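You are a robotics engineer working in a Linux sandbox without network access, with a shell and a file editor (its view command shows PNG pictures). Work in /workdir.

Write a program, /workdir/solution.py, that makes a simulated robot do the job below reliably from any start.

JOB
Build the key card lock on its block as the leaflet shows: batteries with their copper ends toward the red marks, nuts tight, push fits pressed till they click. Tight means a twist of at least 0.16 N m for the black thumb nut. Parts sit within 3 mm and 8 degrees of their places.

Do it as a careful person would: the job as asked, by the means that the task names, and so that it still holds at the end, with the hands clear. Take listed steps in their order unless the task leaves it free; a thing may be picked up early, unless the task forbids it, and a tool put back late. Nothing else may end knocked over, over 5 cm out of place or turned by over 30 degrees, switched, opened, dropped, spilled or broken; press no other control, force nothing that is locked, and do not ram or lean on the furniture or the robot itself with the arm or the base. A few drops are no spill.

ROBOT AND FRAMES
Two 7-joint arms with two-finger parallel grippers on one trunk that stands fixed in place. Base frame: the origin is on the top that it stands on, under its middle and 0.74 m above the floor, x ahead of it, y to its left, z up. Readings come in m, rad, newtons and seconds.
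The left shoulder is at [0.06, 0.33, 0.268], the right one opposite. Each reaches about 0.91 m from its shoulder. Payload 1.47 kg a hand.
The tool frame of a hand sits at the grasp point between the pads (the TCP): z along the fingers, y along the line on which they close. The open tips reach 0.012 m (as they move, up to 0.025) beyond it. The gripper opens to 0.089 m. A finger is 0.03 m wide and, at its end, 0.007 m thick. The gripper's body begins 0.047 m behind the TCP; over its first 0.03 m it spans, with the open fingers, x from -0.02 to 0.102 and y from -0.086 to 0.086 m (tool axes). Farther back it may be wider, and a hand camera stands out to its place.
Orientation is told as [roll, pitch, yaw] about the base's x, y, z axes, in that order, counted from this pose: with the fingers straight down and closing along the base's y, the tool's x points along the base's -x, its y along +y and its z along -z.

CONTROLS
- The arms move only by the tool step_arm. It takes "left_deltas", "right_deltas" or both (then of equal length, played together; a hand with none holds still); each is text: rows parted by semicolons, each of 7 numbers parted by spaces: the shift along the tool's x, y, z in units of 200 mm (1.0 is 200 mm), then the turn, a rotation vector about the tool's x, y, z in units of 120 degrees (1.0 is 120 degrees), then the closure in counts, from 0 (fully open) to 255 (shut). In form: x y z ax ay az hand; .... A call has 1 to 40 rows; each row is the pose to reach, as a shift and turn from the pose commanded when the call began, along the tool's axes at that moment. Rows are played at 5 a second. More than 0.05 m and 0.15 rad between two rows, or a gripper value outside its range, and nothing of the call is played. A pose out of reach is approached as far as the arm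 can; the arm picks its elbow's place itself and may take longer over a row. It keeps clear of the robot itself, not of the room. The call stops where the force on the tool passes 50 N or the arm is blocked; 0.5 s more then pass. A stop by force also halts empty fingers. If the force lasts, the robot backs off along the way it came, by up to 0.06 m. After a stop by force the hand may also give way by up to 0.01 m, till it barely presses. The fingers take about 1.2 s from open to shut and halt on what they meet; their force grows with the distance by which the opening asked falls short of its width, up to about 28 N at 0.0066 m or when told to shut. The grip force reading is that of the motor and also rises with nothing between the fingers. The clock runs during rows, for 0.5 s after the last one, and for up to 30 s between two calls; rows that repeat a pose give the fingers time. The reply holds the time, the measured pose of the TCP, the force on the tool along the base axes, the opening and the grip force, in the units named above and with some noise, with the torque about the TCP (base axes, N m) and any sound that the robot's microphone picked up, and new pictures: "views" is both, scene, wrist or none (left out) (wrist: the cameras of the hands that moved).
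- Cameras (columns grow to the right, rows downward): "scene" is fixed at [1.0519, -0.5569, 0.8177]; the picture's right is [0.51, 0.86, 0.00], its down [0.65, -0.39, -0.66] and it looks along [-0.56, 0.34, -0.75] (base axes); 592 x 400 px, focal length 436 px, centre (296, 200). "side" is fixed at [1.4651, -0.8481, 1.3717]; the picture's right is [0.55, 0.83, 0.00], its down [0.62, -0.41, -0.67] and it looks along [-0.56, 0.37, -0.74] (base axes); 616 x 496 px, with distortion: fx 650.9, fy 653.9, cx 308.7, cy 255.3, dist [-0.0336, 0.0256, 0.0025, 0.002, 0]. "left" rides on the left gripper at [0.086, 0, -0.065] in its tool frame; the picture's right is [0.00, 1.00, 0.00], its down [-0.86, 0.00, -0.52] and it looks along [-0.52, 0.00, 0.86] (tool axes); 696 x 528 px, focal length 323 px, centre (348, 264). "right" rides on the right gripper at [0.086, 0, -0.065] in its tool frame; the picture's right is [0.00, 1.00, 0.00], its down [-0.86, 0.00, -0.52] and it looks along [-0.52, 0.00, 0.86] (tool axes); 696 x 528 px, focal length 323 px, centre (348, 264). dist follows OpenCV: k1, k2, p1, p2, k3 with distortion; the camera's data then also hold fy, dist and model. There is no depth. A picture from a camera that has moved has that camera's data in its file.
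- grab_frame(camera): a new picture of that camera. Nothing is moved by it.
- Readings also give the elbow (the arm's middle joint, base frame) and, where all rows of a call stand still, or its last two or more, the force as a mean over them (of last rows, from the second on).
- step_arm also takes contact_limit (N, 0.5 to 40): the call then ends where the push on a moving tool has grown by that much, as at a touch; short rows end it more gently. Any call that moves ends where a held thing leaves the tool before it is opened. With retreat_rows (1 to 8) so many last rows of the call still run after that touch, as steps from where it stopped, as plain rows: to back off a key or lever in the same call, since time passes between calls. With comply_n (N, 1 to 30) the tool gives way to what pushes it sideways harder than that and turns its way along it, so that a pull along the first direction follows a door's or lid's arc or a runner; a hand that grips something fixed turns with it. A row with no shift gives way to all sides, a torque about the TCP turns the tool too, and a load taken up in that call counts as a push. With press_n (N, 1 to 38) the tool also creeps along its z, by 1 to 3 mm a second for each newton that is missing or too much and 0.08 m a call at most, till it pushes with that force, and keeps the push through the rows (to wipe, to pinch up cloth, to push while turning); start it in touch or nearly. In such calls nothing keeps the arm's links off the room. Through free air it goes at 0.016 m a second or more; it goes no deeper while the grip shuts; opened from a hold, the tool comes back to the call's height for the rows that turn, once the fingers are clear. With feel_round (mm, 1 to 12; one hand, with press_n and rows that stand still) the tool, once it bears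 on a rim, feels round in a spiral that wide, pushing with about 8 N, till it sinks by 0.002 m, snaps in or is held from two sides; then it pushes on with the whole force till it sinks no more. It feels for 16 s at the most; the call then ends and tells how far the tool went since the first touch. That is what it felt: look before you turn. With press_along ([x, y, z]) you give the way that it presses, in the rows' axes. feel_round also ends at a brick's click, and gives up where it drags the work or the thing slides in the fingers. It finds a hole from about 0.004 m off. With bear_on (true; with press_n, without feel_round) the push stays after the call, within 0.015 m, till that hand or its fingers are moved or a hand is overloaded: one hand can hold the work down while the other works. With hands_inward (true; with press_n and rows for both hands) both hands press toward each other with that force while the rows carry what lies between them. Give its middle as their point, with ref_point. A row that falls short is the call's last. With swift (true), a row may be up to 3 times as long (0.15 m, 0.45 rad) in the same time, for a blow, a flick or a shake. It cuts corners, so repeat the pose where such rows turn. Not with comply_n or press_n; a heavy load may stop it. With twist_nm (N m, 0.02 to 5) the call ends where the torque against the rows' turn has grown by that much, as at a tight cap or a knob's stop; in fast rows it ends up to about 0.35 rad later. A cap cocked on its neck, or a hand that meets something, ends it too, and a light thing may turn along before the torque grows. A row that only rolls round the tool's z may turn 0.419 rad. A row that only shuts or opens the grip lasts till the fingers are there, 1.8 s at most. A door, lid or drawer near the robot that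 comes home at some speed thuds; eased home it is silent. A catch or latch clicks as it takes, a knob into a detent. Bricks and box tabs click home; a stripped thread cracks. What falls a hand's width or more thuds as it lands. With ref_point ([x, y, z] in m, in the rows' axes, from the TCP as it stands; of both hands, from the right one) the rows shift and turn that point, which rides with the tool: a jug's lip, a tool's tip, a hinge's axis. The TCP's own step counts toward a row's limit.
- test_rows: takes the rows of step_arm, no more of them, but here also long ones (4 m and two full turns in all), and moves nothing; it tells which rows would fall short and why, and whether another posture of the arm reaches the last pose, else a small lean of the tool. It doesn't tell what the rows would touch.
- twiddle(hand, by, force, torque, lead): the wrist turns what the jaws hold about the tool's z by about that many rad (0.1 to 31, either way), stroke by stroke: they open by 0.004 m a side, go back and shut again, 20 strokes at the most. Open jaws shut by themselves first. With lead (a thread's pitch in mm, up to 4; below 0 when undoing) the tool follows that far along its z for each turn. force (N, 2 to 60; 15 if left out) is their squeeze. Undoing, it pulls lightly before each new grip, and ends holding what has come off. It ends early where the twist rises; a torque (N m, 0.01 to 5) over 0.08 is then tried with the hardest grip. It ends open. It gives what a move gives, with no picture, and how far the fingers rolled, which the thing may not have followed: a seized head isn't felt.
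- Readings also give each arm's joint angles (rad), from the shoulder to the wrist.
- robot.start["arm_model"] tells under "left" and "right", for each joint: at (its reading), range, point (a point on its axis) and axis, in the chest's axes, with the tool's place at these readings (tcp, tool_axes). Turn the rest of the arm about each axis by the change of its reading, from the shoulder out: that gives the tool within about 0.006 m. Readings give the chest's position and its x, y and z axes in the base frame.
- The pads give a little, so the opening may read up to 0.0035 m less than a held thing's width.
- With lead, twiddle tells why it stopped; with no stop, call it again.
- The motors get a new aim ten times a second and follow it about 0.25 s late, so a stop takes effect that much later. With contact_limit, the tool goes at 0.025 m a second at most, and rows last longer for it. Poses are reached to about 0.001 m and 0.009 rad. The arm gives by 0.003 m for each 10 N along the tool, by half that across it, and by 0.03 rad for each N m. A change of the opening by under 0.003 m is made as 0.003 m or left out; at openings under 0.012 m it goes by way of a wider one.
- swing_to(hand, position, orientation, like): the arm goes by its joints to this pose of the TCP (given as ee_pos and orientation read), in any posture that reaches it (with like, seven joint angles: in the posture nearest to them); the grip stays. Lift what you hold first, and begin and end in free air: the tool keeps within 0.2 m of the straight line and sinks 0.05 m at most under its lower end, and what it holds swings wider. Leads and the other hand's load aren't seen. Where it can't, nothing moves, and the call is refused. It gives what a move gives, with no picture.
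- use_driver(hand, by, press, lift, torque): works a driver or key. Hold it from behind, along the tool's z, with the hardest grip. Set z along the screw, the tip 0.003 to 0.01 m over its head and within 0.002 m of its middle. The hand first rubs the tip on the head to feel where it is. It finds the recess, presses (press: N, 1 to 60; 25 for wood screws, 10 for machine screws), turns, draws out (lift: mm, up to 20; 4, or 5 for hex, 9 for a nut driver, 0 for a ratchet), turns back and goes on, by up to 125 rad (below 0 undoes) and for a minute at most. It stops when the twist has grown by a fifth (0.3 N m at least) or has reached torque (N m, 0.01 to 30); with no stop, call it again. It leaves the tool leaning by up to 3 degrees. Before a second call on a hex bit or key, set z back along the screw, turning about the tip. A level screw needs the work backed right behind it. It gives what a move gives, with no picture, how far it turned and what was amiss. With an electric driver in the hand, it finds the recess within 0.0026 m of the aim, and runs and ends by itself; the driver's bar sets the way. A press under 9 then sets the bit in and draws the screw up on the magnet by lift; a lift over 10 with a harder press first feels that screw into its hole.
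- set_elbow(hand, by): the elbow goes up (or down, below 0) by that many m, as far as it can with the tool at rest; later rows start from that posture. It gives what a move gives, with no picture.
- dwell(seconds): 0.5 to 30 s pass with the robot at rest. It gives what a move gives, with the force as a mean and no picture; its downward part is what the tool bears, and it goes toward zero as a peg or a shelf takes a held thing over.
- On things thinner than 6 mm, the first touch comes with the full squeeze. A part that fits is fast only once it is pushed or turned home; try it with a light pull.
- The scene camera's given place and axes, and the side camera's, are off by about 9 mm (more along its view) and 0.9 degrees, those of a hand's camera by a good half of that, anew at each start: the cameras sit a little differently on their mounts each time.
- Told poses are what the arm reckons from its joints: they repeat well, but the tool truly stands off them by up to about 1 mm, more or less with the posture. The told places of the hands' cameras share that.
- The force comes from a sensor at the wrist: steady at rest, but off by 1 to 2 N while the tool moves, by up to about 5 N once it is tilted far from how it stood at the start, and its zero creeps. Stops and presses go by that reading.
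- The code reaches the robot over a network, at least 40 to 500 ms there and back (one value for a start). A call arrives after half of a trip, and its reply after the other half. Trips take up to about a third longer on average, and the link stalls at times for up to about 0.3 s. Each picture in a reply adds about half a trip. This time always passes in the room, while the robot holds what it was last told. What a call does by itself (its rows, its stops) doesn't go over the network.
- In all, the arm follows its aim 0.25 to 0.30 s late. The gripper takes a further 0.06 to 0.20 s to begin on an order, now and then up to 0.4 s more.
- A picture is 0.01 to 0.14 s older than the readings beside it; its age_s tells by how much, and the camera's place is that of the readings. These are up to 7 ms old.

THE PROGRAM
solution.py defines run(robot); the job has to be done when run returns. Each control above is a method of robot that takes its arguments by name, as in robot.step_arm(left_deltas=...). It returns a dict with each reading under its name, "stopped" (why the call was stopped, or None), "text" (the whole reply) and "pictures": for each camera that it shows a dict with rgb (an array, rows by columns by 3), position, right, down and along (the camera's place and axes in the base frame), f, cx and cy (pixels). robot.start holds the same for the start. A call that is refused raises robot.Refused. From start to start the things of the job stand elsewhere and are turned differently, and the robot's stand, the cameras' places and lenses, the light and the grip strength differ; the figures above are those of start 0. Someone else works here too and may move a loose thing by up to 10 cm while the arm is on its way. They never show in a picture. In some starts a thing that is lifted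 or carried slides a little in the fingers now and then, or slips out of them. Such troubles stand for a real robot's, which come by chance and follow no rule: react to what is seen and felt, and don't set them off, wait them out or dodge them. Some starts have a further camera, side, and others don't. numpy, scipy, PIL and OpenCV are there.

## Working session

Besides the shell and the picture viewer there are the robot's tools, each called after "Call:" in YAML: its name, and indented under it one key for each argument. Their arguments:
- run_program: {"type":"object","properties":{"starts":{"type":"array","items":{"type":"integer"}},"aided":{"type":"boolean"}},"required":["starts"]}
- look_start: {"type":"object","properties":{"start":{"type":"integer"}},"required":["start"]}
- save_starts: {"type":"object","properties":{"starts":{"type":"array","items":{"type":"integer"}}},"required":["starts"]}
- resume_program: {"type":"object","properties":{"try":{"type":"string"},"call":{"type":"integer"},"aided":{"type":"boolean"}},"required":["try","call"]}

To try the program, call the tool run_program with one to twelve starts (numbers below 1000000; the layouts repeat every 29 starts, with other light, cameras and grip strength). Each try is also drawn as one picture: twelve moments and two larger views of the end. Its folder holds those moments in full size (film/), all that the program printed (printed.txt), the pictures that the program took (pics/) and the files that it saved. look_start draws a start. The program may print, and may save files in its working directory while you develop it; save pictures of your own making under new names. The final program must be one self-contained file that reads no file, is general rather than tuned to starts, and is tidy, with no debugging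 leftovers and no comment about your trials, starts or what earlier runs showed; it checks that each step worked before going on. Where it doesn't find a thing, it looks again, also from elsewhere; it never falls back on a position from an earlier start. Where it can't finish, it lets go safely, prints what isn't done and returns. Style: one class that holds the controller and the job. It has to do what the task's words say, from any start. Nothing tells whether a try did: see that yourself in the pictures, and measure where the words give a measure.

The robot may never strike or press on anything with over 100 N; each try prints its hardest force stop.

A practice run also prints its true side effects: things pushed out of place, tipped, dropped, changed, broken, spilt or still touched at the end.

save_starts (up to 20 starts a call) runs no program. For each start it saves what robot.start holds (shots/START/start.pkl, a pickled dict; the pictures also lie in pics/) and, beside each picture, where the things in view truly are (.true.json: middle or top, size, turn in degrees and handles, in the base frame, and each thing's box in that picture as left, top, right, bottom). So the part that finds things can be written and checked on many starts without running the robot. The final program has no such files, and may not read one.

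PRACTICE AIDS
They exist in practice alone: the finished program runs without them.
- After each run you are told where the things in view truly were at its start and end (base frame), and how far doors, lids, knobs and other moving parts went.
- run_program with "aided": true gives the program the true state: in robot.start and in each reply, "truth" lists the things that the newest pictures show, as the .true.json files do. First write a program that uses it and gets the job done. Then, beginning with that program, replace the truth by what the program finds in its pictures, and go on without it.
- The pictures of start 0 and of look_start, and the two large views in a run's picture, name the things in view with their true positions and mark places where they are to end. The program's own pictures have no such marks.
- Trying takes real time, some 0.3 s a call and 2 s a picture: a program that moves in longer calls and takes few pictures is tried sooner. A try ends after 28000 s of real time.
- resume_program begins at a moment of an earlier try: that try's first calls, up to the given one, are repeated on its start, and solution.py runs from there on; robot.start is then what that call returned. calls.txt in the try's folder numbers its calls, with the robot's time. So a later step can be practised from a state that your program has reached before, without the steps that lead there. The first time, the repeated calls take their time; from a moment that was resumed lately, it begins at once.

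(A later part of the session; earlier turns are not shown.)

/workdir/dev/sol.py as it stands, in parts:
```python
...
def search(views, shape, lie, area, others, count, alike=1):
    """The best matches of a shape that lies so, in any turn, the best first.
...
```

Call:
run_program:
  starts: [20,1,2,4,5,6,7,9,22,24,26]
  aided: true

```text
start 20: the program ran to its end; ended at 1108 s after 478 calls; force stops 0; side effects: none; picture: runs/021_start20/film.png
truly, at the start (base frame, m): lock test block middle [0.486, -0.204, 0.051], turned 96.0 degrees; brass follower middle [0.49, 0.038, 0.015], turned 76.0 degrees; square spindle middle [0.576, 0.052, 0.033], turned 96.0 degrees; lock cover middle [0.603, -0.192, 0.025], turned 96.0 degrees; battery holder middle [0.669, -0.472, 0.016], turned 100.0 degrees; lock battery middle [0.547, -0.529, 0.015], turned 96.0 degrees; lock battery middle [0.539, -0.445, 0.015], turned -84.0 degrees; lock battery middle [0.602, -0.524, 0.015], turned -84.0 degrees; lock battery middle [0.594, -0.439, 0.015], turned 96.0 degrees; card reader module middle [0.699, -0.322, 0.019], turned 96.0 degrees; clutch motor middle [0.691, -0.243, 0.017], turned 166.0 degrees; black thumb nut middle [0.683, -0.159, 0.015], turned 96.0 degrees; black thumb nut middle [0.676, -0.097, 0.015], turned 96.0 degrees; lever handle middle [0.537, 0.123, 0.029], turned 96.0 degrees; privacy turn middle [0.669, -0.029, 0.02], turned 126.0 degrees; door lock leaflet middle [0.218, -0.26, 0.133], turned 97.0 degrees
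truly, at the end (base frame, m): lock test block middle [0.481, -0.204, 0.051], turned 96.0 degrees; brass follower middle [0.471, -0.111, 0.058], turned 96.0 degrees; square spindle middle [0.472, -0.104, 0.077], turned 96.0 degrees; lock cover middle [0.481, -0.204, 0.065], turned 96.0 degrees; battery holder middle [0.49, -0.28, 0.059], turned 96.0 degrees; lock battery middle [0.484, -0.309, 0.062], turned 96.0 degrees; lock battery middle [0.502, -0.308, 0.062], turned 97.0 degrees; lock battery middle [0.478, -0.253, 0.062], turned 96.0 degrees; lock battery middle [0.496, -0.251, 0.062], turned 96.0 degrees; card reader module middle [0.48, -0.193, 0.061], turned 95.0 degrees; clutch motor middle [0.475, -0.147, 0.06], turned 97.0 degrees; black thumb nut middle [0.498, -0.352, 0.089], turned 104.0 degrees; black thumb nut middle [0.477, -0.165, 0.089], turned 87.0 degrees; lever handle middle [0.523, -0.099, 0.1], turned 96.0 degrees; privacy turn middle [0.467, -0.067, 0.094], turned 96.0 degrees

start 1: the program ran to its end; ended at 1397 s after 695 calls; force stops 0; side effects: none; picture: runs/021_start1/film.png
truly, at the start (base frame, m): lock test block middle [0.526, -0.096, 0.051], turned 9.0 degrees; brass follower middle [0.767, -0.085, 0.015], turned -11.0 degrees; square spindle middle [0.786, -0.17, 0.033], turned 9.0 degrees; lock cover middle [0.545, -0.211, 0.025], turned 9.0 degrees; battery holder middle [0.27, -0.295, 0.016], turned 13.0 degrees; lock battery middle [0.205, -0.178, 0.015], turned 9.0 degrees; lock battery middle [0.288, -0.164, 0.015], turned -171.0 degrees; lock battery middle [0.213, -0.232, 0.015], turned -171.0 degrees; lock battery middle [0.297, -0.218, 0.015], turned 9.0 degrees; card reader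 module middle [0.421, -0.316, 0.019], turned 9.0 degrees; clutch motor middle [0.499, -0.303, 0.017], turned 79.0 degrees; black thumb nut middle [0.583, -0.289, 0.015], turned 9.0 degrees; black thumb nut middle [0.644, -0.279, 0.015], turned 9.0 degrees; lever handle middle [0.855, -0.127, 0.029], turned 9.0 degrees; privacy turn middle [0.711, -0.268, 0.02], turned 39.0 degrees; door lock leaflet middle [0.503, 0.139, 0.133], turned 6.0 degrees
truly, at the end (base frame, m): lock test block middle [0.525, -0.097, 0.051], turned 9.0 degrees; brass follower middle [0.617, -0.081, 0.058], turned 11.0 degrees; square spindle middle [0.786, -0.17, 0.033], turned 9.0 degrees; lock cover middle [0.525, -0.097, 0.065], turned 10.0 degrees; battery holder middle [0.449, -0.109, 0.059], turned 9.0 degrees; lock battery middle [0.419, -0.105, 0.062], turned 8.0 degrees; lock battery middle [0.422, -0.123, 0.062], turned 10.0 degrees; lock battery middle [0.475, -0.096, 0.062], turned 9.0 degrees; lock battery middle [0.478, -0.114, 0.062], turned 10.0 degrees; card reader module middle [0.535, -0.095, 0.061], turned 10.0 degrees; clutch motor middle [0.581, -0.087, 0.06], turned 9.0 degrees; black thumb nut middle [0.378, -0.121, 0.089], turned -13.0 degrees; black thumb nut middle [0.563, -0.09, 0.089], turned 7.0 degrees; lever handle middle [0.61, -0.127, 0.059], turned 52.0 degrees; privacy turn middle [0.661, -0.074, 0.094], turned 9.0 degrees

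start 2: the program ran to its end; ended at 1230 s after 585 calls; force stops 0; side effects: none; picture: runs/021_start2/film.png
truly, at the start (base frame, m): lock test block middle [0.574, -0.222, 0.051], turned -4.0 degrees; brass follower middle [0.811, -0.268, 0.015], turned -24.0 degrees; square spindle middle [0.81, -0.355, 0.033], turned -4.0 degrees; lock cover middle [0.565, -0.339, 0.025], turned -4.0 degrees; battery holder middle [0.278, -0.355, 0.016], turned 0.0 degrees; lock battery middle [0.243, -0.225, 0.015], turned -4.0 degrees; lock battery middle [0.328, -0.232, 0.015], turned 176.0 degrees; lock battery middle [0.239, -0.28, 0.015], turned 176.0 degrees; lock battery middle [0.324, -0.287, 0.015], turned -4.0 degrees; card reader module middle [0.421, -0.411, 0.019], turned -4.0 degrees; clutch motor middle [0.499, -0.417, 0.017], turned 66.0 degrees; black thumb nut middle [0.584, -0.423, 0.015], turned -4.0 degrees; black thumb nut middle [0.646, -0.428, 0.015], turned -4.0 degrees; lever handle middle [0.887, -0.329, 0.029], turned -4.0 degrees; privacy turn middle [0.714, -0.433, 0.02], turned 26.0 degrees; door lock leaflet middle [0.664, 0.001, 0.133], turned -9.0 degrees
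truly, at the end (base frame, m): lock test block middle [0.573, -0.222, 0.051], turned -4.0 degrees; brass follower middle [0.666, -0.229, 0.058], turned -1.0 degrees; lock cover middle [0.573, -0.222, 0.065], turned -4.0 degrees; battery holder middle [0.496, -0.217, 0.059], turned -4.0 degrees; lock battery middle [0.468, -0.206, 0.062], turned -4.0 degrees; lock battery middle [0.467, -0.224, 0.062], turned -5.0 degrees; lock battery middle [0.525, -0.21, 0.062], turned -4.0 degrees; lock battery middle [0.524, -0.228, 0.062], turned -4.0 degrees; card reader module middle [0.582, -0.223, 0.065], turned -3.0 degrees; clutch motor middle [0.63, -0.227, 0.06], turned -4.0 degrees; black thumb nut middle [0.424, -0.211, 0.089], turned -5.0 degrees; black thumb nut middle [0.612, -0.225, 0.089], turned -11.0 degrees; lever handle middle [0.67, -0.283, 0.099], turned -1.0 degrees; privacy turn middle [0.71, -0.233, 0.094], turned -4.0 degrees

start 4: the program ran to its end; ended at 1231 s after 678 calls; force stops 0; side effects: none; picture: runs/021_start4/film.png
truly, at the start (base frame, m): lock test block middle [0.559, -0.105, 0.051], turned 7.0 degrees; brass follower middle [0.8, -0.106, 0.015], turned -13.0 degrees; square spindle middle [0.815, -0.191, 0.033], turned 7.0 degrees; lock cover middle [0.572, -0.221, 0.025], turned 7.0 degrees; battery holder middle [0.294, -0.292, 0.016], turned 11.0 degrees; lock battery middle [0.234, -0.171, 0.015], turned 7.0 degrees; lock battery middle [0.319, -0.161, 0.015], turned -173.0 degrees; lock battery middle [0.24, -0.226, 0.015], turned -173.0 degrees; lock battery middle [0.325, -0.216, 0.015], turned 7.0 degrees; card reader module middle [0.444, -0.32, 0.019], turned 7.0 degrees; clutch motor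 middle [0.522, -0.311, 0.017], turned 77.0 degrees; black thumb nut middle [0.607, -0.301, 0.015], turned 7.0 degrees; black thumb nut middle [0.668, -0.294, 0.015], turned 7.0 degrees; lever handle middle [0.886, -0.152, 0.029], turned 7.0 degrees; privacy turn middle [0.736, -0.286, 0.02], turned 37.0 degrees; door lock leaflet middle [0.584, 0.161, 0.133], turned 0.0 degrees
truly, at the end (base frame, m): lock test block middle [0.56, -0.105, 0.051], turned 7.0 degrees; brass follower middle [0.652, -0.094, 0.058], turned 4.0 degrees; square spindle middle [0.657, -0.095, 0.077], turned 4.0 degrees; lock cover middle [0.561, -0.106, 0.065], turned 7.0 degrees; battery holder middle [0.483, -0.114, 0.059], turned 7.0 degrees; lock battery middle [0.454, -0.108, 0.062], turned 7.0 degrees; lock battery middle [0.456, -0.126, 0.062], turned 6.0 degrees; lock battery middle [0.51, -0.102, 0.062], turned 6.0 degrees; lock battery middle [0.512, -0.12, 0.062], turned 7.0 degrees; card reader module middle [0.57, -0.104, 0.061], turned 8.0 degrees; clutch motor middle [0.616, -0.098, 0.06], turned 6.0 degrees; black thumb nut middle [0.412, -0.122, 0.089], turned -16.0 degrees; black thumb nut middle [0.598, -0.101, 0.089], turned -1.0 degrees; lever handle middle [0.66, -0.146, 0.1], turned 4.0 degrees; privacy turn middle [0.697, -0.089, 0.094], turned 7.0 degrees

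start 5: the program ran to its end; ended at 1238 s after 606 calls; force stops 0; side effects: wj lock lever is still touched; picture: runs/021_start5/film.png
truly, at the start (base frame, m): lock test block middle [0.537, -0.228, 0.051], turned -5.0 degrees; brass follower middle [0.773, -0.275, 0.015], turned -25.0 degrees; square spindle middle [0.772, -0.362, 0.033], turned -5.0 degrees; lock cover middle [0.527, -0.344, 0.025], turned -5.0 degrees; battery holder middle [0.24, -0.359, 0.016], turned -1.0 degrees; lock battery middle [0.205, -0.229, 0.015], turned -5.0 degrees; lock battery middle [0.29, -0.236, 0.015], turned 175.0 degrees; lock battery middle [0.201, -0.284, 0.015], turned 175.0 degrees; lock battery middle [0.286, -0.291, 0.015], turned -5.0 degrees; card reader module middle [0.382, -0.416, 0.019], turned -5.0 degrees; clutch motor middle [0.461, -0.422, 0.017], turned 65.0 degrees; black thumb nut middle [0.545, -0.429, 0.015], turned -5.0 degrees; black thumb nut middle [0.607, -0.434, 0.015], turned -5.0 degrees; lever handle middle [0.849, -0.337, 0.029], turned -5.0 degrees; privacy turn middle [0.675, -0.439, 0.02], turned 25.0 degrees; door lock leaflet middle [0.591, 0.017, 0.133], turned -9.0 degrees
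truly, at the end (base frame, m): lock test block middle [0.537, -0.228, 0.051], turned -5.0 degrees; brass follower middle [0.63, -0.235, 0.058], turned -6.0 degrees; square spindle middle [0.772, -0.362, 0.033], turned -5.0 degrees; lock cover middle [0.537, -0.227, 0.065], turned -5.0 degrees; battery holder middle [0.46, -0.222, 0.059], turned -5.0 degrees; lock battery middle [0.432, -0.21, 0.062], turned -4.0 degrees; lock battery middle [0.431, -0.228, 0.062], turned -5.0 degrees; lock battery middle [0.489, -0.215, 0.062], turned -5.0 degrees; lock battery middle [0.487, -0.233, 0.062], turned -5.0 degrees; card reader module middle [0.546, -0.228, 0.065], turned -5.0 degrees; clutch motor middle [0.593, -0.232, 0.06], turned -5.0 degrees; black thumb nut middle [0.388, -0.216, 0.089], turned 5.0 degrees; black thumb nut middle [0.575, -0.231, 0.089], turned -13.0 degrees; lever handle middle [0.849, -0.337, 0.051], turned -4.0 degrees; privacy turn middle [0.674, -0.239, 0.094], turned -5.0 degrees; door lock kit board middle [0.531, -0.302, 0.016], turned -5.0 degrees
EXC

start 6: the program ran to its end; ended at 1308 s after 933 calls; force stops 2, the hardest at 64 N; side effects: wj lock lever is still touched; picture: runs/021_start6/film.png
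truly, at the start (base frame, m): lock test block middle [0.535, -0.253, 0.051], turned -6.0 degrees; brass follower middle [0.77, -0.308, 0.015], turned -26.0 degrees; square spindle middle [0.766, -0.395, 0.033], turned -6.0 degrees; lock cover middle [0.522, -0.37, 0.025], turned -6.0 degrees; battery holder middle [0.235, -0.375, 0.016], turned -2.0 degrees; lock battery middle [0.204, -0.244, 0.015], turned -6.0 degrees; lock battery middle [0.288, -0.254, 0.015], turned 174.0 degrees; lock battery middle [0.198, -0.299, 0.015], turned 174.0 degrees; lock battery middle [0.282, -0.309, 0.015], turned -6.0 degrees; card reader module middle [0.375, -0.437, 0.019], turned -6.0 degrees; clutch motor middle [0.453, -0.445, 0.017], turned 64.0 degrees; black thumb nut middle [0.538, -0.455, 0.015], turned -6.0 degrees; black thumb nut middle [0.599, -0.462, 0.015], turned -6.0 degrees; lever handle middle [0.844, -0.373, 0.029], turned -6.0 degrees; privacy turn middle [0.667, -0.47, 0.02], turned 24.0 degrees; door lock kit board middle [0.527, -0.328, 0.016], turned -6.0 degrees
truly, at the end (base frame, m): lock test block middle [0.535, -0.253, 0.051], turned -6.0 degrees; brass follower middle [0.486, -0.25, 0.058], turned 174.0 degrees; square spindle middle [0.766, -0.395, 0.033], turned -6.0 degrees; lock cover middle [0.522, -0.37, 0.025], turned -6.0 degrees; battery holder middle [0.235, -0.375, 0.016], turned -2.0 degrees; lock battery middle [0.204, -0.244, 0.015], turned -6.0 degrees; lock battery middle [0.602, -0.22, 0.055], turned 9.0 degrees; lock battery middle [0.198, -0.299, 0.015], turned 174.0 degrees; lock battery middle [0.283, -0.309, 0.015], turned -6.0 degrees; card reader module middle [0.375, -0.437, 0.019], turned -6.0 degrees; clutch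 motor middle [0.453, -0.445, 0.017], turned 64.0 degrees; black thumb nut middle [0.538, -0.455, 0.015], turned -6.0 degrees; black thumb nut middle [0.599, -0.462, 0.015], turned -6.0 degrees; lever handle middle [0.842, -0.372, 0.049], turned -7.0 degrees; privacy turn middle [0.667, -0.47, 0.02], turned 24.0 degrees; door lock kit board middle [0.527, -0.328, 0.016], turned -6.0 degrees
EXC

start 7: the program ran to its end; ended at 2160 s after 1190 calls; force stops 1, the hardest at 96 N; side effects: none; picture: runs/021_start7/film.png
truly, at the start (base frame, m): lock test block middle [0.548, -0.289, 0.051], turned -13.0 degrees; brass follower middle [0.776, -0.369, 0.015], turned -33.0 degrees; square spindle middle [0.762, -0.455, 0.033], turned -13.0 degrees; lock cover middle [0.523, -0.403, 0.025], turned -13.0 degrees; battery holder middle [0.236, -0.378, 0.016], turned -9.0 degrees; lock battery middle [0.22, -0.244, 0.015], turned -13.0 degrees; lock battery middle [0.303, -0.263, 0.015], turned 167.0 degrees; lock battery middle [0.208, -0.298, 0.015], turned 167.0 degrees; lock battery middle [0.291, -0.316, 0.015], turned -13.0 degrees; card reader module middle [0.369, -0.454, 0.019], turned -13.0 degrees; clutch motor middle [0.446, -0.471, 0.017], turned 57.0 degrees; black thumb nut middle [0.529, -0.489, 0.015], turned -13.0 degrees; black thumb nut middle [0.589, -0.503, 0.015], turned -13.0 degrees; lever handle middle [0.842, -0.441, 0.029], turned -13.0 degrees; privacy turn middle [0.656, -0.518, 0.02], turned 17.0 degrees; door lock leaflet middle [0.439, -0.018, 0.133], turned -3.0 degrees
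truly, at the end (base frame, m): lock test block middle [0.547, -0.289, 0.051], turned -13.0 degrees; brass follower middle [0.639, -0.31, 0.058], turned -13.0 degrees; square spindle middle [0.762, -0.455, 0.033], turned -13.0 degrees; lock cover middle [0.547, -0.288, 0.066], turned -13.0 degrees; battery holder middle [0.472, -0.272, 0.059], turned -13.0 degrees; lock battery middle [0.442, -0.255, 0.074], turned -15.0 degrees; lock battery middle [0.443, -0.275, 0.062], turned -13.0 degrees; lock battery middle [0.502, -0.27, 0.062], turned -13.0 degrees; lock battery middle [0.498, -0.287, 0.062], turned -13.0 degrees; card reader module middle [0.558, -0.291, 0.062], turned -12.0 degrees; clutch motor middle [0.603, -0.302, 0.06], turned -12.0 degrees; black thumb nut middle [0.402, -0.256, 0.091], turned -116.0 degrees; black thumb nut middle [0.586, -0.298, 0.09], turned -98.0 degrees; lever handle middle [0.631, -0.414, 0.019], turned -174.0 degrees; privacy turn middle [0.682, -0.319, 0.094], turned -12.0 degrees

start 9: the program ran to its end; ended at 2738 s after 1861 calls; force stops 0; side effects: wj lock lever is still touched; picture: runs/021_start9/film.png
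truly, at the start (base frame, m): lock test block middle [0.528, 0.159, 0.051], turned 81.0 degrees; brass follower middle [0.594, 0.391, 0.015], turned 61.0 degrees; square spindle middle [0.681, 0.382, 0.033], turned 81.0 degrees; lock cover middle [0.643, 0.14, 0.025], turned 81.0 degrees; battery holder middle [0.635, -0.147, 0.016], turned 85.0 degrees; lock battery middle [0.503, -0.171, 0.015], turned 81.0 degrees; lock battery middle [0.516, -0.087, 0.015], turned -99.0 degrees; lock battery middle [0.557, -0.18, 0.015], turned -99.0 degrees; lock battery middle [0.571, -0.096, 0.015], turned 81.0 degrees; card reader module middle [0.703, -0.01, 0.019], turned 81.0 degrees; clutch motor middle [0.716, 0.068, 0.017], turned 151.0 degrees; black thumb nut middle [0.729, 0.152, 0.015], turned 81.0 degrees; black thumb nut middle [0.739, 0.213, 0.015], turned 81.0 degrees; lever handle middle [0.662, 0.461, 0.029], turned 81.0 degrees; privacy turn middle [0.75, 0.28, 0.02], turned 111.0 degrees; door lock leaflet middle [0.29, 0.328, 0.133], turned 88.0 degrees
truly, at the end (base frame, m): lock test block middle [0.521, 0.158, 0.051], turned 80.0 degrees; brass follower middle [0.537, 0.25, 0.058], turned 80.0 degrees; square spindle middle [0.678, 0.379, 0.033], turned 80.0 degrees; lock cover middle [0.636, 0.138, 0.025], turned 80.0 degrees; battery holder middle [0.508, 0.082, 0.059], turned 80.0 degrees; lock battery middle [0.549, -0.148, 0.015], turned -14.0 degrees; lock battery middle [0.512, 0.053, 0.062], turned 81.0 degrees; lock battery middle [0.548, -0.181, 0.015], turned -101.0 degrees; lock battery middle [0.522, 0.109, 0.068], turned 79.0 degrees; card reader module middle [0.688, -0.072, 0.015], turned 84.0 degrees; clutch motor middle [0.53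, 0.214, 0.06], turned 81.0 degrees; black thumb nut middle [0.496, 0.011, 0.089], turned 75.0 degrees; black thumb nut middle [0.527, 0.197, 0.089], turned 79.0 degrees; lever handle middle [0.661, 0.458, 0.052], turned 80.0 degrees; privacy turn middle [0.544, 0.294, 0.094], turned 80.0 degrees; door lock kit board middle [0.595, 0.145, 0.016], turned 80.0 degrees
EXC

start 22: the program ran to its end; ended at 1395 s after 754 calls; force stops 0; side effects: none; picture: runs/021_start22/film.png
truly, at the start (base frame, m): lock test block middle [0.474, 0.083, 0.051], turned 164.0 degrees; brass follower middle [0.251, 0.175, 0.015], turned 144.0 degrees; square spindle middle [0.269, 0.26, 0.033], turned 164.0 degrees; lock cover middle [0.506, 0.195, 0.025], turned 164.0 degrees; battery holder middle [0.79, 0.155, 0.016], turned 168.0 degrees; lock battery middle [0.799, 0.02, 0.015], turned 164.0 degrees; lock battery middle [0.717, 0.043, 0.015], turned -16.0 degrees; lock battery middle [0.814, 0.073, 0.015], turned -16.0 degrees; lock battery middle [0.732, 0.096, 0.015], turned 164.0 degrees; card reader module middle [0.662, 0.238, 0.019], turned 164.0 degrees; clutch motor middle [0.586, 0.259, 0.017], turned -126.0 degrees; black thumb nut middle [0.504, 0.282, 0.015], turned 164.0 degrees; black thumb nut middle [0.444, 0.299, 0.015], turned 164.0 degrees; lever handle middle [0.189, 0.251, 0.029], turned 164.0 degrees; privacy turn middle [0.379, 0.317, 0.02], turned -166.0 degrees; door lock leaflet middle [0.354, -0.122, 0.133], turned 166.0 degrees
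truly, at the end (base frame, m): lock test block middle [0.472, 0.084, 0.051], turned 164.0 degrees; brass follower middle [0.382, 0.109, 0.058], turned 166.0 degrees; square spindle middle [0.377, 0.112, 0.077], turned 166.0 degrees; lock cover middle [0.472, 0.083, 0.065], turned 164.0 degrees; battery holder middle [0.546, 0.063, 0.059], turned 164.0 degrees; lock battery middle [0.571, 0.046, 0.062], turned 165.0 degrees; lock battery middle [0.576, 0.064, 0.062], turned 164.0 degrees; lock battery middle [0.517, 0.062, 0.062], turned 163.0 degrees; lock battery middle [0.522, 0.079, 0.062], turned 164.0 degrees; card reader module middle [0.462, 0.086, 0.062], turned 164.0 degrees; clutch motor middle [0.418, 0.099, 0.06], turned 164.0 degrees; black thumb nut middle [0.616, 0.043, 0.089], turned 44.0 degrees; black thumb nut middle [0.435, 0.094, 0.089], turned 143.0 degrees; lever handle middle [0.39, 0.161, 0.1], turned 166.0 degrees; privacy turn middle [0.34, 0.122, 0.094], turned 164.0 degrees

start 24: the program ran to its end; ended at 1221 s after 503 calls; force stops 0; side effects: wj lock lever is still touched; picture: runs/021_start24/film.png
truly, at the start (base frame, m): lock test block middle [0.576, -0.198, 0.051], turned 1.0 degrees; brass follower middle [0.817, -0.223, 0.015], turned -19.0 degrees; square spindle middle [0.823, -0.309, 0.033], turned 1.0 degrees; lock cover middle [0.578, -0.315, 0.025], turned 1.0 degrees; battery holder middle [0.294, -0.357, 0.016], turned 5.0 degrees; lock battery middle [0.247, -0.231, 0.015], turned 1.0 degrees; lock battery middle [0.332, -0.23, 0.015], turned -179.0 degrees; lock battery middle [0.248, -0.286, 0.015], turned -179.0 degrees; lock battery middle [0.333, -0.285, 0.015], turned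 1.0 degrees; card reader module middle [0.44, -0.4, 0.019], turned 1.0 degrees; clutch motor middle [0.519, -0.399, 0.017], turned 71.0 degrees; black thumb nut middle [0.604, -0.398, 0.015], turned 1.0 degrees; black thumb nut middle [0.666, -0.397, 0.015], turned 1.0 degrees; lever handle middle [0.898, -0.277, 0.029], turned 1.0 degrees; privacy turn middle [0.734, -0.396, 0.02], turned 31.0 degrees; door lock leaflet middle [0.646, 0.063, 0.133], turned -15.0 degrees
truly, at the end (base frame, m): lock test block middle [0.576, -0.199, 0.051], turned 1.0 degrees; brass follower middle [0.67, -0.197, 0.058], turned -1.0 degrees; square spindle middle [0.823, -0.309, 0.033], turned 1.0 degrees; lock cover middle [0.576, -0.199, 0.065], turned 1.0 degrees; battery holder middle [0.499, -0.2, 0.059], turned 1.0 degrees; lock battery middle [0.47, -0.191, 0.062], turned 0.0 degrees; lock battery middle [0.471, -0.209, 0.062], turned 1.0 degrees; lock battery middle [0.527, -0.19, 0.062], turned 1.0 degrees; lock battery middle [0.527, -0.208, 0.062], turned 1.0 degrees; card reader module middle [0.587, -0.198, 0.062], turned 1.0 degrees; clutch motor middle [0.633, -0.198, 0.06], turned 1.0 degrees; black thumb nut middle [0.427, -0.201, 0.089], turned -9.0 degrees; black thumb nut middle [0.615, -0.198, 0.089], turned 49.0 degrees; lever handle middle [0.898, -0.278, 0.051], turned 1.0 degrees; privacy turn middle [0.714, -0.197, 0.094], turned 1.0 degrees; door lock kit board middle [0.578, -0.273, 0.016], turned 1.0 degrees
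EXC

start 26: the program ran to its end; ended at 1106 s after 508 calls; force stops 1, the hardest at 50 N; side effects: none; picture: runs/021_start26/film.png
truly, at the start (base frame, m): lock test block middle [0.614, -0.24, 0.051], turned -7.0 degrees; brass follower middle [0.849, -0.295, 0.015], turned -27.0 degrees; square spindle middle [0.844, -0.382, 0.033], turned -7.0 degrees; lock cover middle [0.601, -0.356, 0.025], turned -7.0 degrees; battery holder middle [0.313, -0.361, 0.016], turned -3.0 degrees; lock battery middle [0.283, -0.23, 0.015], turned -7.0 degrees; lock battery middle [0.367, -0.24, 0.015], turned 173.0 degrees; lock battery middle [0.277, -0.285, 0.015], turned 173.0 degrees; lock battery middle [0.361, -0.295, 0.015], turned -7.0 degrees; card reader module middle [0.453, -0.423, 0.019], turned -7.0 degrees; clutch motor middle [0.532, -0.432, 0.017], turned 63.0 degrees; black thumb nut middle [0.616, -0.441, 0.015], turned -7.0 degrees; black thumb nut middle [0.678, -0.448, 0.015], turned -7.0 degrees; lever handle middle [0.922, -0.359, 0.029], turned -7.0 degrees; privacy turn middle [0.745, -0.456, 0.02], turned 23.0 degrees; door lock leaflet middle [0.666, 0.009, 0.133], turned -8.0 degrees
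truly, at the end (base frame, m): lock test block middle [0.612, -0.241, 0.051], turned -6.0 degrees; brass follower middle [0.705, -0.25, 0.058], turned -7.0 degrees; square spindle middle [0.71, -0.252, 0.077], turned -7.0 degrees; lock cover middle [0.613, -0.241, 0.065], turned -6.0 degrees; battery holder middle [0.536, -0.232, 0.059], turned -6.0 degrees; lock battery middle [0.509, -0.22, 0.062], turned -6.0 degrees; lock battery middle [0.507, -0.238, 0.062], turned -6.0 degrees; lock battery middle [0.565, -0.226, 0.062], turned -7.0 degrees; lock battery middle [0.563, -0.244, 0.062], turned -6.0 degrees; card reader module middle [0.621, -0.241, 0.065], turned -5.0 degrees; clutch motor middle [0.669, -0.247, 0.06], turned -6.0 degrees; black thumb nut middle [0.464, -0.224, 0.089], turned -22.0 degrees; black thumb nut middle [0.651, -0.245, 0.089], turned -6.0 degrees; lever handle middle [0.703, -0.303, 0.1], turned -7.0 degrees; privacy turn middle [0.749, -0.256, 0.094], turned -6.0 degrees
```

```bash
cd /workdir/runs; for s in 20 1 2 4 5 22 24 26; do echo "== $s"; grep -E "TROUBLE|SKIP|REFUSED|SURVEY 0|RECOVERY|Error|out of reach|force on the tool passed|thud" 021_start$s/dev.txt | sed 's/ tool (.*//' | cut -c1-190 | head -14; done
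```

```text
== 20
SURVEY 0 39 s cpu 230 MB cov1.45 hol1.22 lev0.98 bat1.49 bat1.40 bat1.39 bat1.39 rea0.93 mot1.00 fol1.11 nut1.58 nut1.53 tur1.19 spi1.02
TROUBLE the motor has been moved at call 222
== 1
SURVEY 0 40 s cpu 229 MB cov1.31 hol1.47 lev0.92 bat1.49 bat1.49 bat1.45 bat1.41 rea1.14 mot1.38 fol1.38 nut1.70 nut1.67 tur1.42 spi1.16
TROUBLE the battery has been moved at call 79
TROUBLE the spindle is not where it was at call 349
TROUBLE the spindle cannot be gripped where it lies at call 390
TROUBLE the spindle is not where it was at call 419
SKIP spindle
TROUBLE the lever did not come fast at call 587
TROUBLE the lever is not where it was at call 632
TROUBLE the lever is not where it was at call 661
SKIP lever
== 2
SURVEY 0 41 s cpu 235 MB cov0.93 hol1.39 lev0.96 bat1.39 bat1.29 bat1.29 bat1.22 rea0.89 mot1.20 fol1.00 nut1.66 nut1.54 tur1.21 spi1.08
TROUBLE the fingers met something beside the holder at call 52
TROUBLE the reader did not come fast at call 274
SKIP reader
TROUBLE the spindle is not to be seen at call 361
TROUBLE the spindle cannot be gripped where it lies at call 402
== 4
SURVEY 0 36 s cpu 236 MB cov1.30 hol1.50 lev1.05 bat1.55 bat1.51 bat1.49 bat1.41 rea1.16 mot1.38 fol1.37 nut1.76 nut1.73 tur1.50 spi1.18
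TROUBLE the battery has been moved at call 130
TROUBLE the cover keeps catching on its seat at call 449
TROUBLE the cover is not where it was at call 486
== 5
SURVEY 0 63 s cpu 240 MB cov1.50 hol1.48 lev1.11 bat1.41 bat1.40 bat1.37 bat1.35 rea1.06 mot1.27 fol1.13 nut1.67 nut1.57 tur1.34 spi1.10
TROUBLE the reader did not come fast at call 234
SKIP reader
TROUBLE the motor slipped out at call 274
TROUBLE the spindle is not to be seen at call 385
TROUBLE the spindle is not where it was at call 418
TROUBLE the spindle is not where it was at call 447
SKIP spindle
ValueError: matmul: Input operand 1 does not have enough dimensions (has 0, gufunc core with signature (n?,k),(k,m?)->(n?,m?) requires 1)
== 22
SURVEY 0 25 s cpu 226 MB cov1.62 hol1.23 lev1.13 bat1.48 bat1.48 bat1.44 bat1.33 rea1.06 mot1.17 fol1.44 nut1.66 nut1.65 tur1.36 spi1.10
TROUBLE the holder has been moved at call 56
TROUBLE the nut did not come fast at call 390
TROUBLE the nut keeps catching on its seat at call 509
TROUBLE the nut keeps catching on its seat at call 641
SKIP nut
== 24
SURVEY 0 46 s cpu 237 MB cov1.08 hol1.36 lev0.74 bat1.30 bat1.27 bat1.23 bat1.16 rea0.81 mot1.03 fol0.94 nut1.48 nut1.46 tur1.12 spi0.99
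TROUBLE the follower is not where it was at call 240
TROUBLE the spindle is not to be seen at call 302
SKIP spindle
TROUBLE the nut is not where it was at call 396
ValueError: matmul: Input operand 1 does not have enough dimensions (has 0, gufunc core with signature (n?,k),(k,m?)->(n?,m?) requires 1)
== 26
SURVEY 0 39 s cpu 231 MB cov1.24 hol1.44 lev1.06 bat1.49 bat1.42 bat1.38 bat1.32 rea1.05 mot1.36 fol1.36 nut1.73 nut1.66 tur1.44 spi1.21
    [214 step_arm] stopped in row 3 (right hand): the force on the tool passed its limit at 50 N (the readings are from after the stop); the commanded pose is now the measured one
TROUBLE the reader did not come fast at call 215
SKIP reader
TROUBLE the spindle is not where it was at call 298
```

```bash
cd /workdir/runs && for s in 20 1 2 4 5 22 24 26 7 9; do echo "== $s"; grep -B5 -A1 -E "TROUBLE.*(has been moved|met something|slipped|missed)" 021_start$s/dev.txt | sed 's/ q \[.*//' | grep -v "PLAN\|CHECKP" | cut -c1-150 | head -22; done
```

```text
== 20
    loose moved (1.90 1.32 0.00 | 0.00 0.00 0.94) True
    TRUE motor off by [-0.8  0.2  0.2] yaw 1 tilt 0
    STILL motor share 0.01 score 0.02 (3.86 -2.82 0.00 | 0.00 0.00 7.42)
    BEFORE motor off by [-26.6 -13.9  -0.1] yaw -4 tilt 0
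TROUBLE the motor has been moved at call 222 tool (-59.63 -199.63 30.00 | -102.45 147.78 -0.04)
    UNKNOWN motor [ -37.02 -179.58    8.61] yaw 65 tilt 0 size [0.016, 0.032, 0.018]
== 1
    loose moved (-1.29 0.88 0.00 | 0.00 0.00 0.05) True
    TRUE battery off by [-0.8 -0.2 -0. ] yaw -0 tilt 15
    STILL battery share 0.20 score 0.22 (-4.40 3.83 0.00 | 0.00 0.00 -0.63)
TROUBLE the battery has been moved at call 79 tool (-243.52 -27.38 28.09 | 0.60 179.86 0.01)
    UNKNOWN battery [-213.58  -30.86    6.71] yaw 180 tilt 21 size [0.05, 0.014, 0.014]
== 2
    loose moved (-0.72 0.14 0.00 | 0.00 0.00 -0.14) True
    TRUE holder off by [0.3 0.2 0.1] yaw 0 tilt 0
    [52 step_arm] stopped in row 1 (right hand): TOUCH
    touch tip [-286.89 -155.6    14.66] F [-0.8 -0.7  2.1] M [-0.03  0.   -0.04] w 57.1
TROUBLE the fingers met something beside the holder at call 52 tool (-283.63 -155.26 39.10 | 178.98 6.56 -11.91)
    UNKNOWN holder [-325.25 -200.89    8.  ] yaw 6 tilt 0 size [0.118, 0.039, 0.016]
== 4
    loose moved (0.13 -1.02 0.00 | 0.00 0.00 0.24) True
    TRUE battery off by [0.8 0.8 0. ] yaw 0 tilt 15
    STILL battery share 0.08 score 0.07 (2.93 -1.94 0.00 | 0.00 0.00 0.44)
TROUBLE the battery has been moved at call 130 tool (-332.33 -27.97 29.47 | 179.62 0.62 -11.56)
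    UNKNOWN battery [-241.69  -29.43    6.91] yaw 1 tilt 30 size [0.05, 0.014, 0.014]
== 5
    STILL motor share 0.41 score 0.84 (0.07 0.24 0.00 | 0.00 0.00 -0.22)
    BEFORE motor off by [ 1.3  0.4 -0.2] yaw -1 tilt 0
    taken w 31.9 27.9
    HELD take motor off by [ 0.8 -0.7 -0.2] yaw -0 tilt 0
    [274 step_arm] stopped in row 4 (right hand): the held thing left the tool; the commanded pose is now the measured one
TROUBLE the motor slipped out at call 274 tool (-59.74 -201.48 133.86 | 146.52 104.12 0.12)
    UNKNOWN spindle [ 245.85 -114.83   24.95] yaw -0 tilt 0 size [0.017, 0.017, 0.051]
== 22
    loose moved (0.17 -0.31 0.00 | 0.00 0.00 0.02) True
    TRUE holder off by [-0.3 -1.7  0.1] yaw -0 tilt 0
    STILL holder share 0.02 score 0.01 (-2.83 -3.61 0.00 | 0.00 0.00 -8.62)
TROUBLE the holder has been moved at call 56 tool (-280.54 -155.50 36.40 | 6.28 -164.49 1.58)
    UNKNOWN holder [-226.79 -194.87   12.  ] yaw 4 tilt 4 size [0.118, 0.039, 0.016]
== 24
== 26
== 7
    loose moved (2.47 -3.46 0.00 | -0.00 0.00 0.49) True
    TRUE battery off by [ 5.2 -3.7 -7.6] yaw -0 tilt 15
    STILL battery share 0.48 score 0.93 (2.58 -0.99 0.00 | -0.00 0.00 0.16)
    BEFORE battery off by [-5.2  0.6  8.4] yaw -0 tilt 15
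TROUBLE the battery has been moved at call 351 tool (-331.66 -68.36 33.36 | -0.38 173.89 -46.24)
    UNKNOWN battery [-113.59   10.31   60.8 ] yaw -1 tilt 47 size [0.05, 0.014, 0.014]
== 9
```

```bash
cd /workdir/runs && python - <<'EOF'
import re,glob,numpy as np
for f in sorted(glob.glob('021_start*/dev.txt')):
    n=0
    for l in open(f):
        m=re.search(r'HELD (\w+) (\w+) off by \[(.*)\] yaw (\S+) tilt (\S+)',l)
        if m:
            v=np.array(m.group(3).split(),float); n+=m.group(1)=='take'
            if np.abs(v).max()>1.9 or (m.group(2)!='battery' and float(m.group(5))>2): print(f[4:11],l.strip())
    print(f[4:11],'takes',n)
EOF
grep -h STILL 021_start*/dev.txt | awk '{a[$2]=a[$2]" "$6} END{for(k in a) print k,a[k]}'
```

```text
start1/ HELD take lever off by [ 2.4 -0.2 -0.1] yaw 1 tilt 0
start1/ HELD line_up lever off by [ 2.4 -0.7  0.1] yaw -0 tilt 1
start1/ takes 13
start2/ takes 14
start20 HELD take lever off by [2.5 0.8 0.1] yaw 0 tilt 1
start20 HELD line_up lever off by [ 2.4  0.1 -0.5] yaw -0 tilt 1
start20 takes 14
start22 HELD line_up nut off by [-1.3  2.2 24.1] yaw 60 tilt 0
start22 HELD mount nut off by [-0.7  2.3 14.1] yaw 59 tilt 0
start22 HELD line_up nut off by [-1.8  1.3 23.2] yaw 59 tilt 0
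start22 HELD mount nut off by [ 0.2  3.5 13.7] yaw 61 tilt 0
start22 HELD line_up lever off by [ 2.3 -1.   0. ] yaw 1 tilt 0
start22 takes 16
start24 takes 13
start26 HELD line_up cover off by [ 2.1  0.  -0.1] yaw -0 tilt 0
start26 takes 14
start4/ HELD take spindle off by [ 2.  -0.7  0.5] yaw -91 tilt 0
start4/ HELD mount cover off by [ 2.1 -0.4 -0.4] yaw -0 tilt 2
start4/ HELD take cover off by [ 2.  -0.5  0.1] yaw 0 tilt 0
start4/ HELD line_up cover off by [ 2.2 -0.1  0.3] yaw 0 tilt 0
start4/ takes 15
start5/ HELD line_up reader off by [0.2 0.1 3.2] yaw -0 tilt 2
start5/ takes 14
start6/ HELD take battery off by [-2.1  0.2 -0.1] yaw -0 tilt 18
start6/ HELD mount battery off by [-2.   0.2  0.5] yaw 0 tilt 18
start6/ HELD take lever off by [-3.2 -0.3  0.1] yaw -0 tilt 2
start6/ takes 5
start7/ HELD mount battery off by [-10.3   0.2  10.3] yaw -2 tilt 49
start7/ HELD line_up nut off by [ 0.3 -1.6 21.6] yaw -133 tilt 0
start7/ HELD mount nut off by [ 0.7 -3.  13.6] yaw -133 tilt 0
start7/ HELD line_up nut off by [ 0.1  0.4 21.1] yaw -133 tilt 0
start7/ HELD mount nut off by [ 0.1 -2.8 13.6] yaw -133 tilt 0
start7/ HELD take lever off by [ 2.4 -0.5  0.4] yaw 0 tilt 1
start7/ HELD line_up lever off by [ 2.5 -0.1  0.1] yaw 1 tilt 1
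start7/ takes 16
start9/ HELD take battery off by [ 2.   0.2 -0. ] yaw -0 tilt 2
start9/ HELD take battery off by [-1.6 -0.5  2.2] yaw -0 tilt 15
start9/ HELD line_up battery off by [-1.1  0.3  2.3] yaw 0 tilt 15
start9/ HELD mount battery off by [-1.5 -0.3  2.1] yaw 0 tilt 15
start9/ HELD line_up battery off by [-0.7  0.2  2. ] yaw 0 tilt 12
start9/ HELD mount battery off by [-1.2  0.3  2.2] yaw 0 tilt 12
start9/ HELD mount cover off by [ 0.7 -0.7  3.2] yaw -0 tilt 1
start9/ HELD take lever off by [ 3.1  0.6 -0.1] yaw 0 tilt 0
start9/ takes 17
battery  0.22 1.22 1.30 1.32 1.35 1.29 1.24 1.29 1.08 1.37 1.37 1.33 1.34 1.34 1.42 1.42 1.37 1.27 1.06 1.17 0.97 1.27 1.29 1.26 1.21 1.35 1.36 0.07 1.35 1.32 1.35 1.29 1.46 1.33 1.08 1.23 1.03 1.28 1.13 1.37 1.22 0.93 1.24 1.51 1.36 1.43 1.44 1.46 1.22 1.22 1.27
spindle  0.81 0.75 0.75 0.84 0.82
nut  0.64 0.79 0.87 0.65 0.97 0.89 0.94 0.90 0.91 0.86 0.50 0.47 0.97 0.96 0.65 0.91 0.42 0.55 0.66 0.43 0.44 0.55 1.10 0.83
motor  0.86 0.79 0.02 0.75 1.02 0.67 0.99 0.91 0.84 0.83 0.81 0.93
turn  0.98 0.84 0.85 1.21 0.90 1.08 1.05 1.06 0.99 1.34
follower  1.07 0.84 0.98 0.95 0.88 0.90 1.03 0.82 1.13 0.92 1.02
reader  0.84 0.65 1.01 1.14 0.72 0.88 0.94 0.82 0.70
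holder  1.25 1.38 1.21 0.01 1.27 1.41 1.42 1.33 1.28 1.29 1.23
lever  1.10 0.96 1.01 1.11 0.76 0.81 0.90 1.10 0.75 0.96 1.24
cover  0.75 0.57 0.77 0.63 0.58 0.65 0.62 0.61 0.77 0.65 0.72 0.67
```

```bash
cd /workdir/runs && cat > /workdir/dev/sec.sh <<'EOF'
# sec.sh RUN part starts...
r=$1; p=$2; shift; shift
for s in "$@"; do echo "== $s"; awk -v p="_$p " '/^CHECKPOINT/{f=index($0,p)} f' /workdir/runs/${r}_start$s/dev.txt | grep -v "^CHECKP\|STILL\|BEFORE\|loose moved\|TOUCH\|found \|UNKNOWN" | sed 's/ M \[[^]]*\]//; s/  */ /g' | cut -c1-170; done
EOF
sh /workdir/dev/sec.sh 021 reader 2 26 5 20 4 | grep -v "TRUE\|taken\|HELD take"
```

```text
== 2
PLAN reader right cost 0.06 lean 0/0 x-axis [ 1. 0. -0.] tip [ 3. 0. 13.1] 0.1 s at 412 s
 HELD line_up reader off by [0.2 0. 0.8] yaw 0 tilt 1
 254 measure_held reader moved (-0.47 -0.00 -0.01 | 0.00 -0.21 0.00) share 0.40 at (10.45 1.59 60.46 | 0.17 -0.08 0.01)
 254 measure_block block moved (-0.12 0.12 -0.14 | -0.01 -0.02 0.02) share 0.62 at (574.64 -221.55 7.86 | -0.01 -0.02 -4.27)
 touch (0.40 -0.27 6.52 | 0.01 -0.21 -0.00) F [-0.3 0. 0.6] w 22.1
 press 12 (0.25 0.29 4.89 | 0.01 -0.78 -0.06) F [-2.3 -0.6 11.9] w 22.1
 press 21 (-0.95 -0.03 1.88 | 0.41 -1.01 -0.12) F [-1.9 -0.7 17.6] w 22.1
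 press 30 (-1.48 -0.06 0.71 | 0.52 -0.38 -0.12) F [-2.2 0. 30.1] w 22.1
 press 38 (-1.41 0.05 0.37 | 0.58 -1.07 -0.11) F [ 1.4 0.9 35.7] w 22.1
 press 1 (-3.02 -0.47 0.58 | 0.58 -1.01 -0.11) F [3.6 0.7 1.3] w 22.1
 touch tip [10.79 0.35 66.27] F [-1. -0.3 0.8] w 0.0
 press 12 tip [11.24 0.28 65.57] F [-2.1 -0.4 11.6] w 0.0
 press 21 tip [11.44 0.3 65.37] F [ 0.1 -0.2 19.6] w 0.0
 press 30 tip [11.53 0.33 65.27] F [-0.8 -0.5 29.5] w 0.0
 press 38 tip [11.56 0.27 65.18] F [ 0.7 0.5 37. ] w 0.0
 press 1 tip [ 2.98 -1.93 64.88] F [ 0. -0.2 2.2] w 0.0
TROUBLE the reader did not come fast at call 274 tool (2.36 -2.09 114.13 | 126.56 -126.60 -0.92) q [ 0.24 0.33 -0.04 1.94 0.02 0.9 1.84]
CLOSEUPS spindle 278
SURVEY 1 5 s cpu 250 MB cov0.93 mot1.20 fol1.00 nut1.66 nut1.54 tur1.21 lev1.12
SKIP reader
== 26
PLAN reader right cost 0.02 lean 0/0 x-axis [ 1. 0. -0.] tip [ 3. 0. 13.1] 0.0 s at 311 s
 HELD line_up reader off by [ 0.6 -0. 0.2] yaw 0 tilt 0
 195 measure_held reader moved (-0.58 0.00 -0.00 | -0.00 -0.01 -0.00) share 0.42 at (10.34 0.91 60.66 | 0.01 0.07 0.10)
 195 measure_block block moved (-0.03 -0.08 -0.05 | -0.01 0.05 0.04) share 0.80 at (613.32 -239.73 7.95 | -0.01 0.05 -6.40)
 touch (-0.04 0.87 5.66 | 0.01 0.07 0.06) F [0.2 0.7 0. ] w 22.1
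 press 12 (0.31 1.04 4.52 | 0.30 -0.74 0.12) F [0.1 0.7 9.8] w 22.1
 press 21 (-1.15 0.49 2.00 | 0.53 -1.14 0.12) F [-3. 0.5 19.5] w 22.1
 press 30 (-1.51 0.25 0.80 | 0.53 -1.31 -0.11) F [-0.1 0.5 29.1] w 22.1
 press 38 (-1.46 0.33 0.58 | 0.70 -1.83 -0.10) F [ 0.4 0.7 37.7] w 22.1
 press 1 (-1.97 0.38 0.79 | 0.53 -1.54 0.01) F [3.5 0.6 2.2] w 22.1
 touch tip [10.91 0.28 66.2 ] F [0. 0.1 0.6] w 0.0
 press 12 tip [12.05 0.74 65.2 ] F [ 0.7 0.7 10.1] w 0.0
 press 21 tip [12.07 0.63 65.1 ] F [-0.9 0.2 20.7] w 0.0
 press 30 tip [12.08 0.72 65. ] F [ 0. 0.6 29.2] w 0.0
 press 38 tip [12.19 0.63 65. ] F [-0.7 0.3 38.4] w 0.0
 [214 step_arm] stopped in row 3 (right hand): the force on the tool passed its limit at 50 N (the readings are from after the stop); the commanded pose is now the measur
 press 1 tip [ 8.67 -1.45 66.3 ] F [ 0.6 -0.3 1. ] w 0.0
TROUBLE the reader did not come fast at call 215 tool (8.00 -0.70 115.85 | -127.10 126.87 -0.87) q [ 0.18 0.43 -0.02 1.79 0. 0.92 1.84]
SURVEY 1 5 s cpu 247 MB cov1.24 lev1.06 mot1.36 fol1.36 nut1.73 nut1.66 tur1.44 spi0.87
SKIP reader
== 5
PLAN reader right cost 0.17 lean 0/0 x-axis [ 1. 0. -0.] tip [ 3. 0. 12.85] 0.0 s at 322 s
 HELD line_up reader off by [0.2 0.1 3.2] yaw -0 tilt 2
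 200 measure_held reader moved (1.91 0.00 0.01 | -0.00 0.06 0.00) share 0.33 at (13.09 -0.40 61.69 | -0.22 -0.07 -0.04)
 200 measure_block block moved (-0.38 0.19 0.13 | -0.02 0.03 -0.01) share 0.73 at (536.37 -227.44 8.13 | -0.02 0.03 -4.70)
 touch (0.28 0.32 9.09 | 0.14 0.31 -0.04) F [ 0.3 0.7 -0.1] w 22.0
 touch (0.36 0.41 9.97 | -0.15 -0.14 0.02) F [-0.3 0.8 -0.2] w 22.0
 touch (0.25 1.00 9.37 | -0.15 -0.20 0.02) F [ 0.4 0.9 -0.1] w 22.0
 touch (-0.07 0.11 8.98 | 0.20 -0.03 0.02) F [ 0.7 0.9 -0.4] w 22.0
 touch (-0.71 -0.68 8.67 | 0.14 -0.03 -0.09) F [0.6 0.8 0.1] w 22.0
 touch (-0.58 -0.72 8.68 | -0.26 0.20 -0.09) F [-0.1 0.7 0.1] w 22.0
 touch (-0.49 -0.62 9.48 | 0.20 0.08 0.02) F [-2.8 1.4 0.3] w 22.0
 touch (0.46 1.63 8.08 | 0.14 0.03 -0.09) F [-0.4 0.4 -0.1] w 22.0
 press 12 (-0.39 0.64 6.75 | 0.02 -0.55 0.25) F [-2.5 -0.5 10.3] w 22.0
 press 21 (-1.96 0.24 3.34 | 0.43 -1.12 0.37) F [-4.4 -0.4 19. ] w 22.0
 press 30 (-1.88 0.48 3.12 | 0.54 -1.86 0.38) F [-1. 0.9 29.6] w 22.0
 press 38 (-1.93 0.68 2.33 | 0.83 -1.63 0.49) F [ 0.4 0.4 36.2] w 22.0
 press 1 (-2.06 0.47 2.42 | 0.72 -2.03 0.72) F [2.3 1.6 1.9] w 22.0
 touch tip [10.75 0.4 65.82] F [-0.5 0.4 0.6] w 0.0
 press 12 tip [11.15 0.41 65.22] F [-0.8 1. 11.7] w 0.0
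 press 21 tip [11.28 0.42 65.02] F [-1. 0.5 20.8] w 0.0
 press 30 tip [11.46 0.41 64.93] F [-2.6 0.1 31.1] w 0.0
 press 38 tip [11.51 0.32 64.84] F [-1.2 0.9 38.9] w 0.0
 press 1 tip [ 2.15 -2.73 64.51] F [1. 0.6 1.9] w 0.0
TROUBLE the reader did not come fast at call 234 tool (1.99 -2.65 113.37 | -126.95 127.44 -0.39) q [ 0.26 0.2 -0.05 2.13 0.01 0.82 1.85]
SURVEY 1 11 s cpu 255 MB cov1.50 lev1.11 mot1.27 fol1.13 nut1.67 nut1.57 tur1.34 spi0.72
SKIP reader
== 20
PLAN reader right cost 0.00 lean 0/0 x-axis [-1. 0. -0.] tip [ 3. 0. 12.85] 0.0 s at 332 s
 HELD line_up reader off by [1.7 0.1 0.3] yaw 0 tilt 0
 196 measure_held reader moved (-0.60 -0.00 0.03 | -0.00 0.50 0.00) share 0.43 at (9.62 -0.08 60.68 | 0.01 0.48 0.08)
 196 measure_block block moved (-0.02 0.08 0.22 | -0.03 0.00 0.01) share 0.73 at (484.77 -203.57 8.22 | -0.02 -0.02 95.62)
 touch (0.20 0.28 5.78 | 0.03 -0.00 -0.34) F [ 0.3 0.8 -0.1] w 22.1
 press 12 (0.04 -0.74 4.06 | -0.20 -0.35 -0.34) F [-1.2 -0.4 11.6] w 22.1
 press 21 (-0.50 -0.70 1.96 | -0.83 -0.52 -0.33) F [-1.8 -0.9 20.5] w 22.1
 press 30 (-0.57 -0.77 1.45 | -1.58 -0.80 -0.22) F [-0.8 1.2 29.4] w 22.1
 press 38 (-0.78 -0.80 1.26 | -1.64 -0.63 -0.22) F [-0.1 1.1 36.7] w 22.1
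 press 1 (-0.96 1.38 1.30 | 0.03 0.40 -0.39) F [4. 2.5 0.5] w 22.1
 touch tip [10.22 -0.01 65.52] F [0. 0.3 0.2] w 0.0
 press 12 tip [ 9.83 0.03 65.02] F [-0.6 -1.2 11.5] w 0.0
 press 21 tip [ 9.85 0.02 64.92] F [-0.8 0. 20.7] w 0.0
 [211 step_arm] heard: snap
 press 30 tip [12.68 -0.18 62.12] F [-0.3 3.4 28.7] w 0.0
 press 1 tip [10.78 5.61 62.32] F [1.4 0.8 2. ] w 0.0
 215 measure_block block moved (-0.47 0.19 0.34 | -0.02 0.01 0.10) share 0.73 at (484.63 -204.06 8.34 | -0.02 -0.00 95.72)
 215 measure_seated reader moved (0.49 0.60 0.00 | -0.00 0.00 -1.48) share 0.62 at (11.29 0.60 42.20 | -0.00 0.00 -1.48)
== 4
PLAN reader right cost 0.02 lean 0/0 x-axis [ 1. -0. -0.] tip [ 3. 0. 13.1] 0.0 s at 339 s
 HELD line_up reader off by [1.6 0.1 0.8] yaw 0 tilt 0
 241 measure_held reader moved (0.18 0.00 0.00 | -0.00 0.08 -0.00) share 0.48 at (11.87 0.52 62.39 | 0.18 -0.01 -0.08)
 241 measure_block block moved (-0.28 0.51 0.03 | -0.02 0.04 0.04) share 0.79 at (558.52 -105.49 8.03 | -0.02 0.04 6.62)
 touch (-0.28 0.29 6.98 | 0.25 0.02 0.00) F [-1.4 0.3 0.1] w 22.0
 press 12 (-0.09 0.52 4.66 | -0.04 -0.50 -0.06) F [-2.3 -0.3 10.9] w 22.0
 press 21 (-0.99 0.09 2.84 | 0.30 -1.07 -0.05) F [-1.8 -0.3 19.1] w 22.0
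 press 30 (-1.76 0.10 0.72 | 0.42 -1.59 -0.22) F [ 0.2 0.4 28.4] w 22.0
 press 38 (-1.65 0.08 0.50 | 0.47 -2.22 -0.22) F [-0.3 -0.4 37.6] w 22.0
 press 1 (-2.01 -0.29 1.02 | 0.53 -1.76 -0.11) F [4.2 1.2 1.9] w 22.0
 touch tip [10.69 0.09 65.82] F [-1. -0.5 0.7] w 0.0
 press 12 tip [11.48 0.35 64.92] F [-0.7 -0.2 10.7] w 0.0
 press 21 tip [11.9 0.38 64.22] F [-1. -0.7 19.9] w 0.0
 press 30 tip [12.82 0.43 63.42] F [-0.7 -0.2 30.5] w 0.0
 [259 step_arm] heard: snap
 press 38 tip [14.75 0.48 61.03] F [-0.3 -1.5 39.2] w 0.0
 press 1 tip [ 7.56 -0.98 61.72] F [-0.3 1.4 2.9] w 0.0
 263 measure_block block moved (0.11 -0.25 -0.27 | 0.00 0.09 -0.05) share 0.68 at (558.66 -105.72 7.73 | -0.00 0.09 6.57)
 263 measure_seated reader moved (0.28 0.15 0.00 | -0.00 0.00 1.21) share 0.76 at (11.08 0.15 42.20 | -0.00 0.00 1.21)
```

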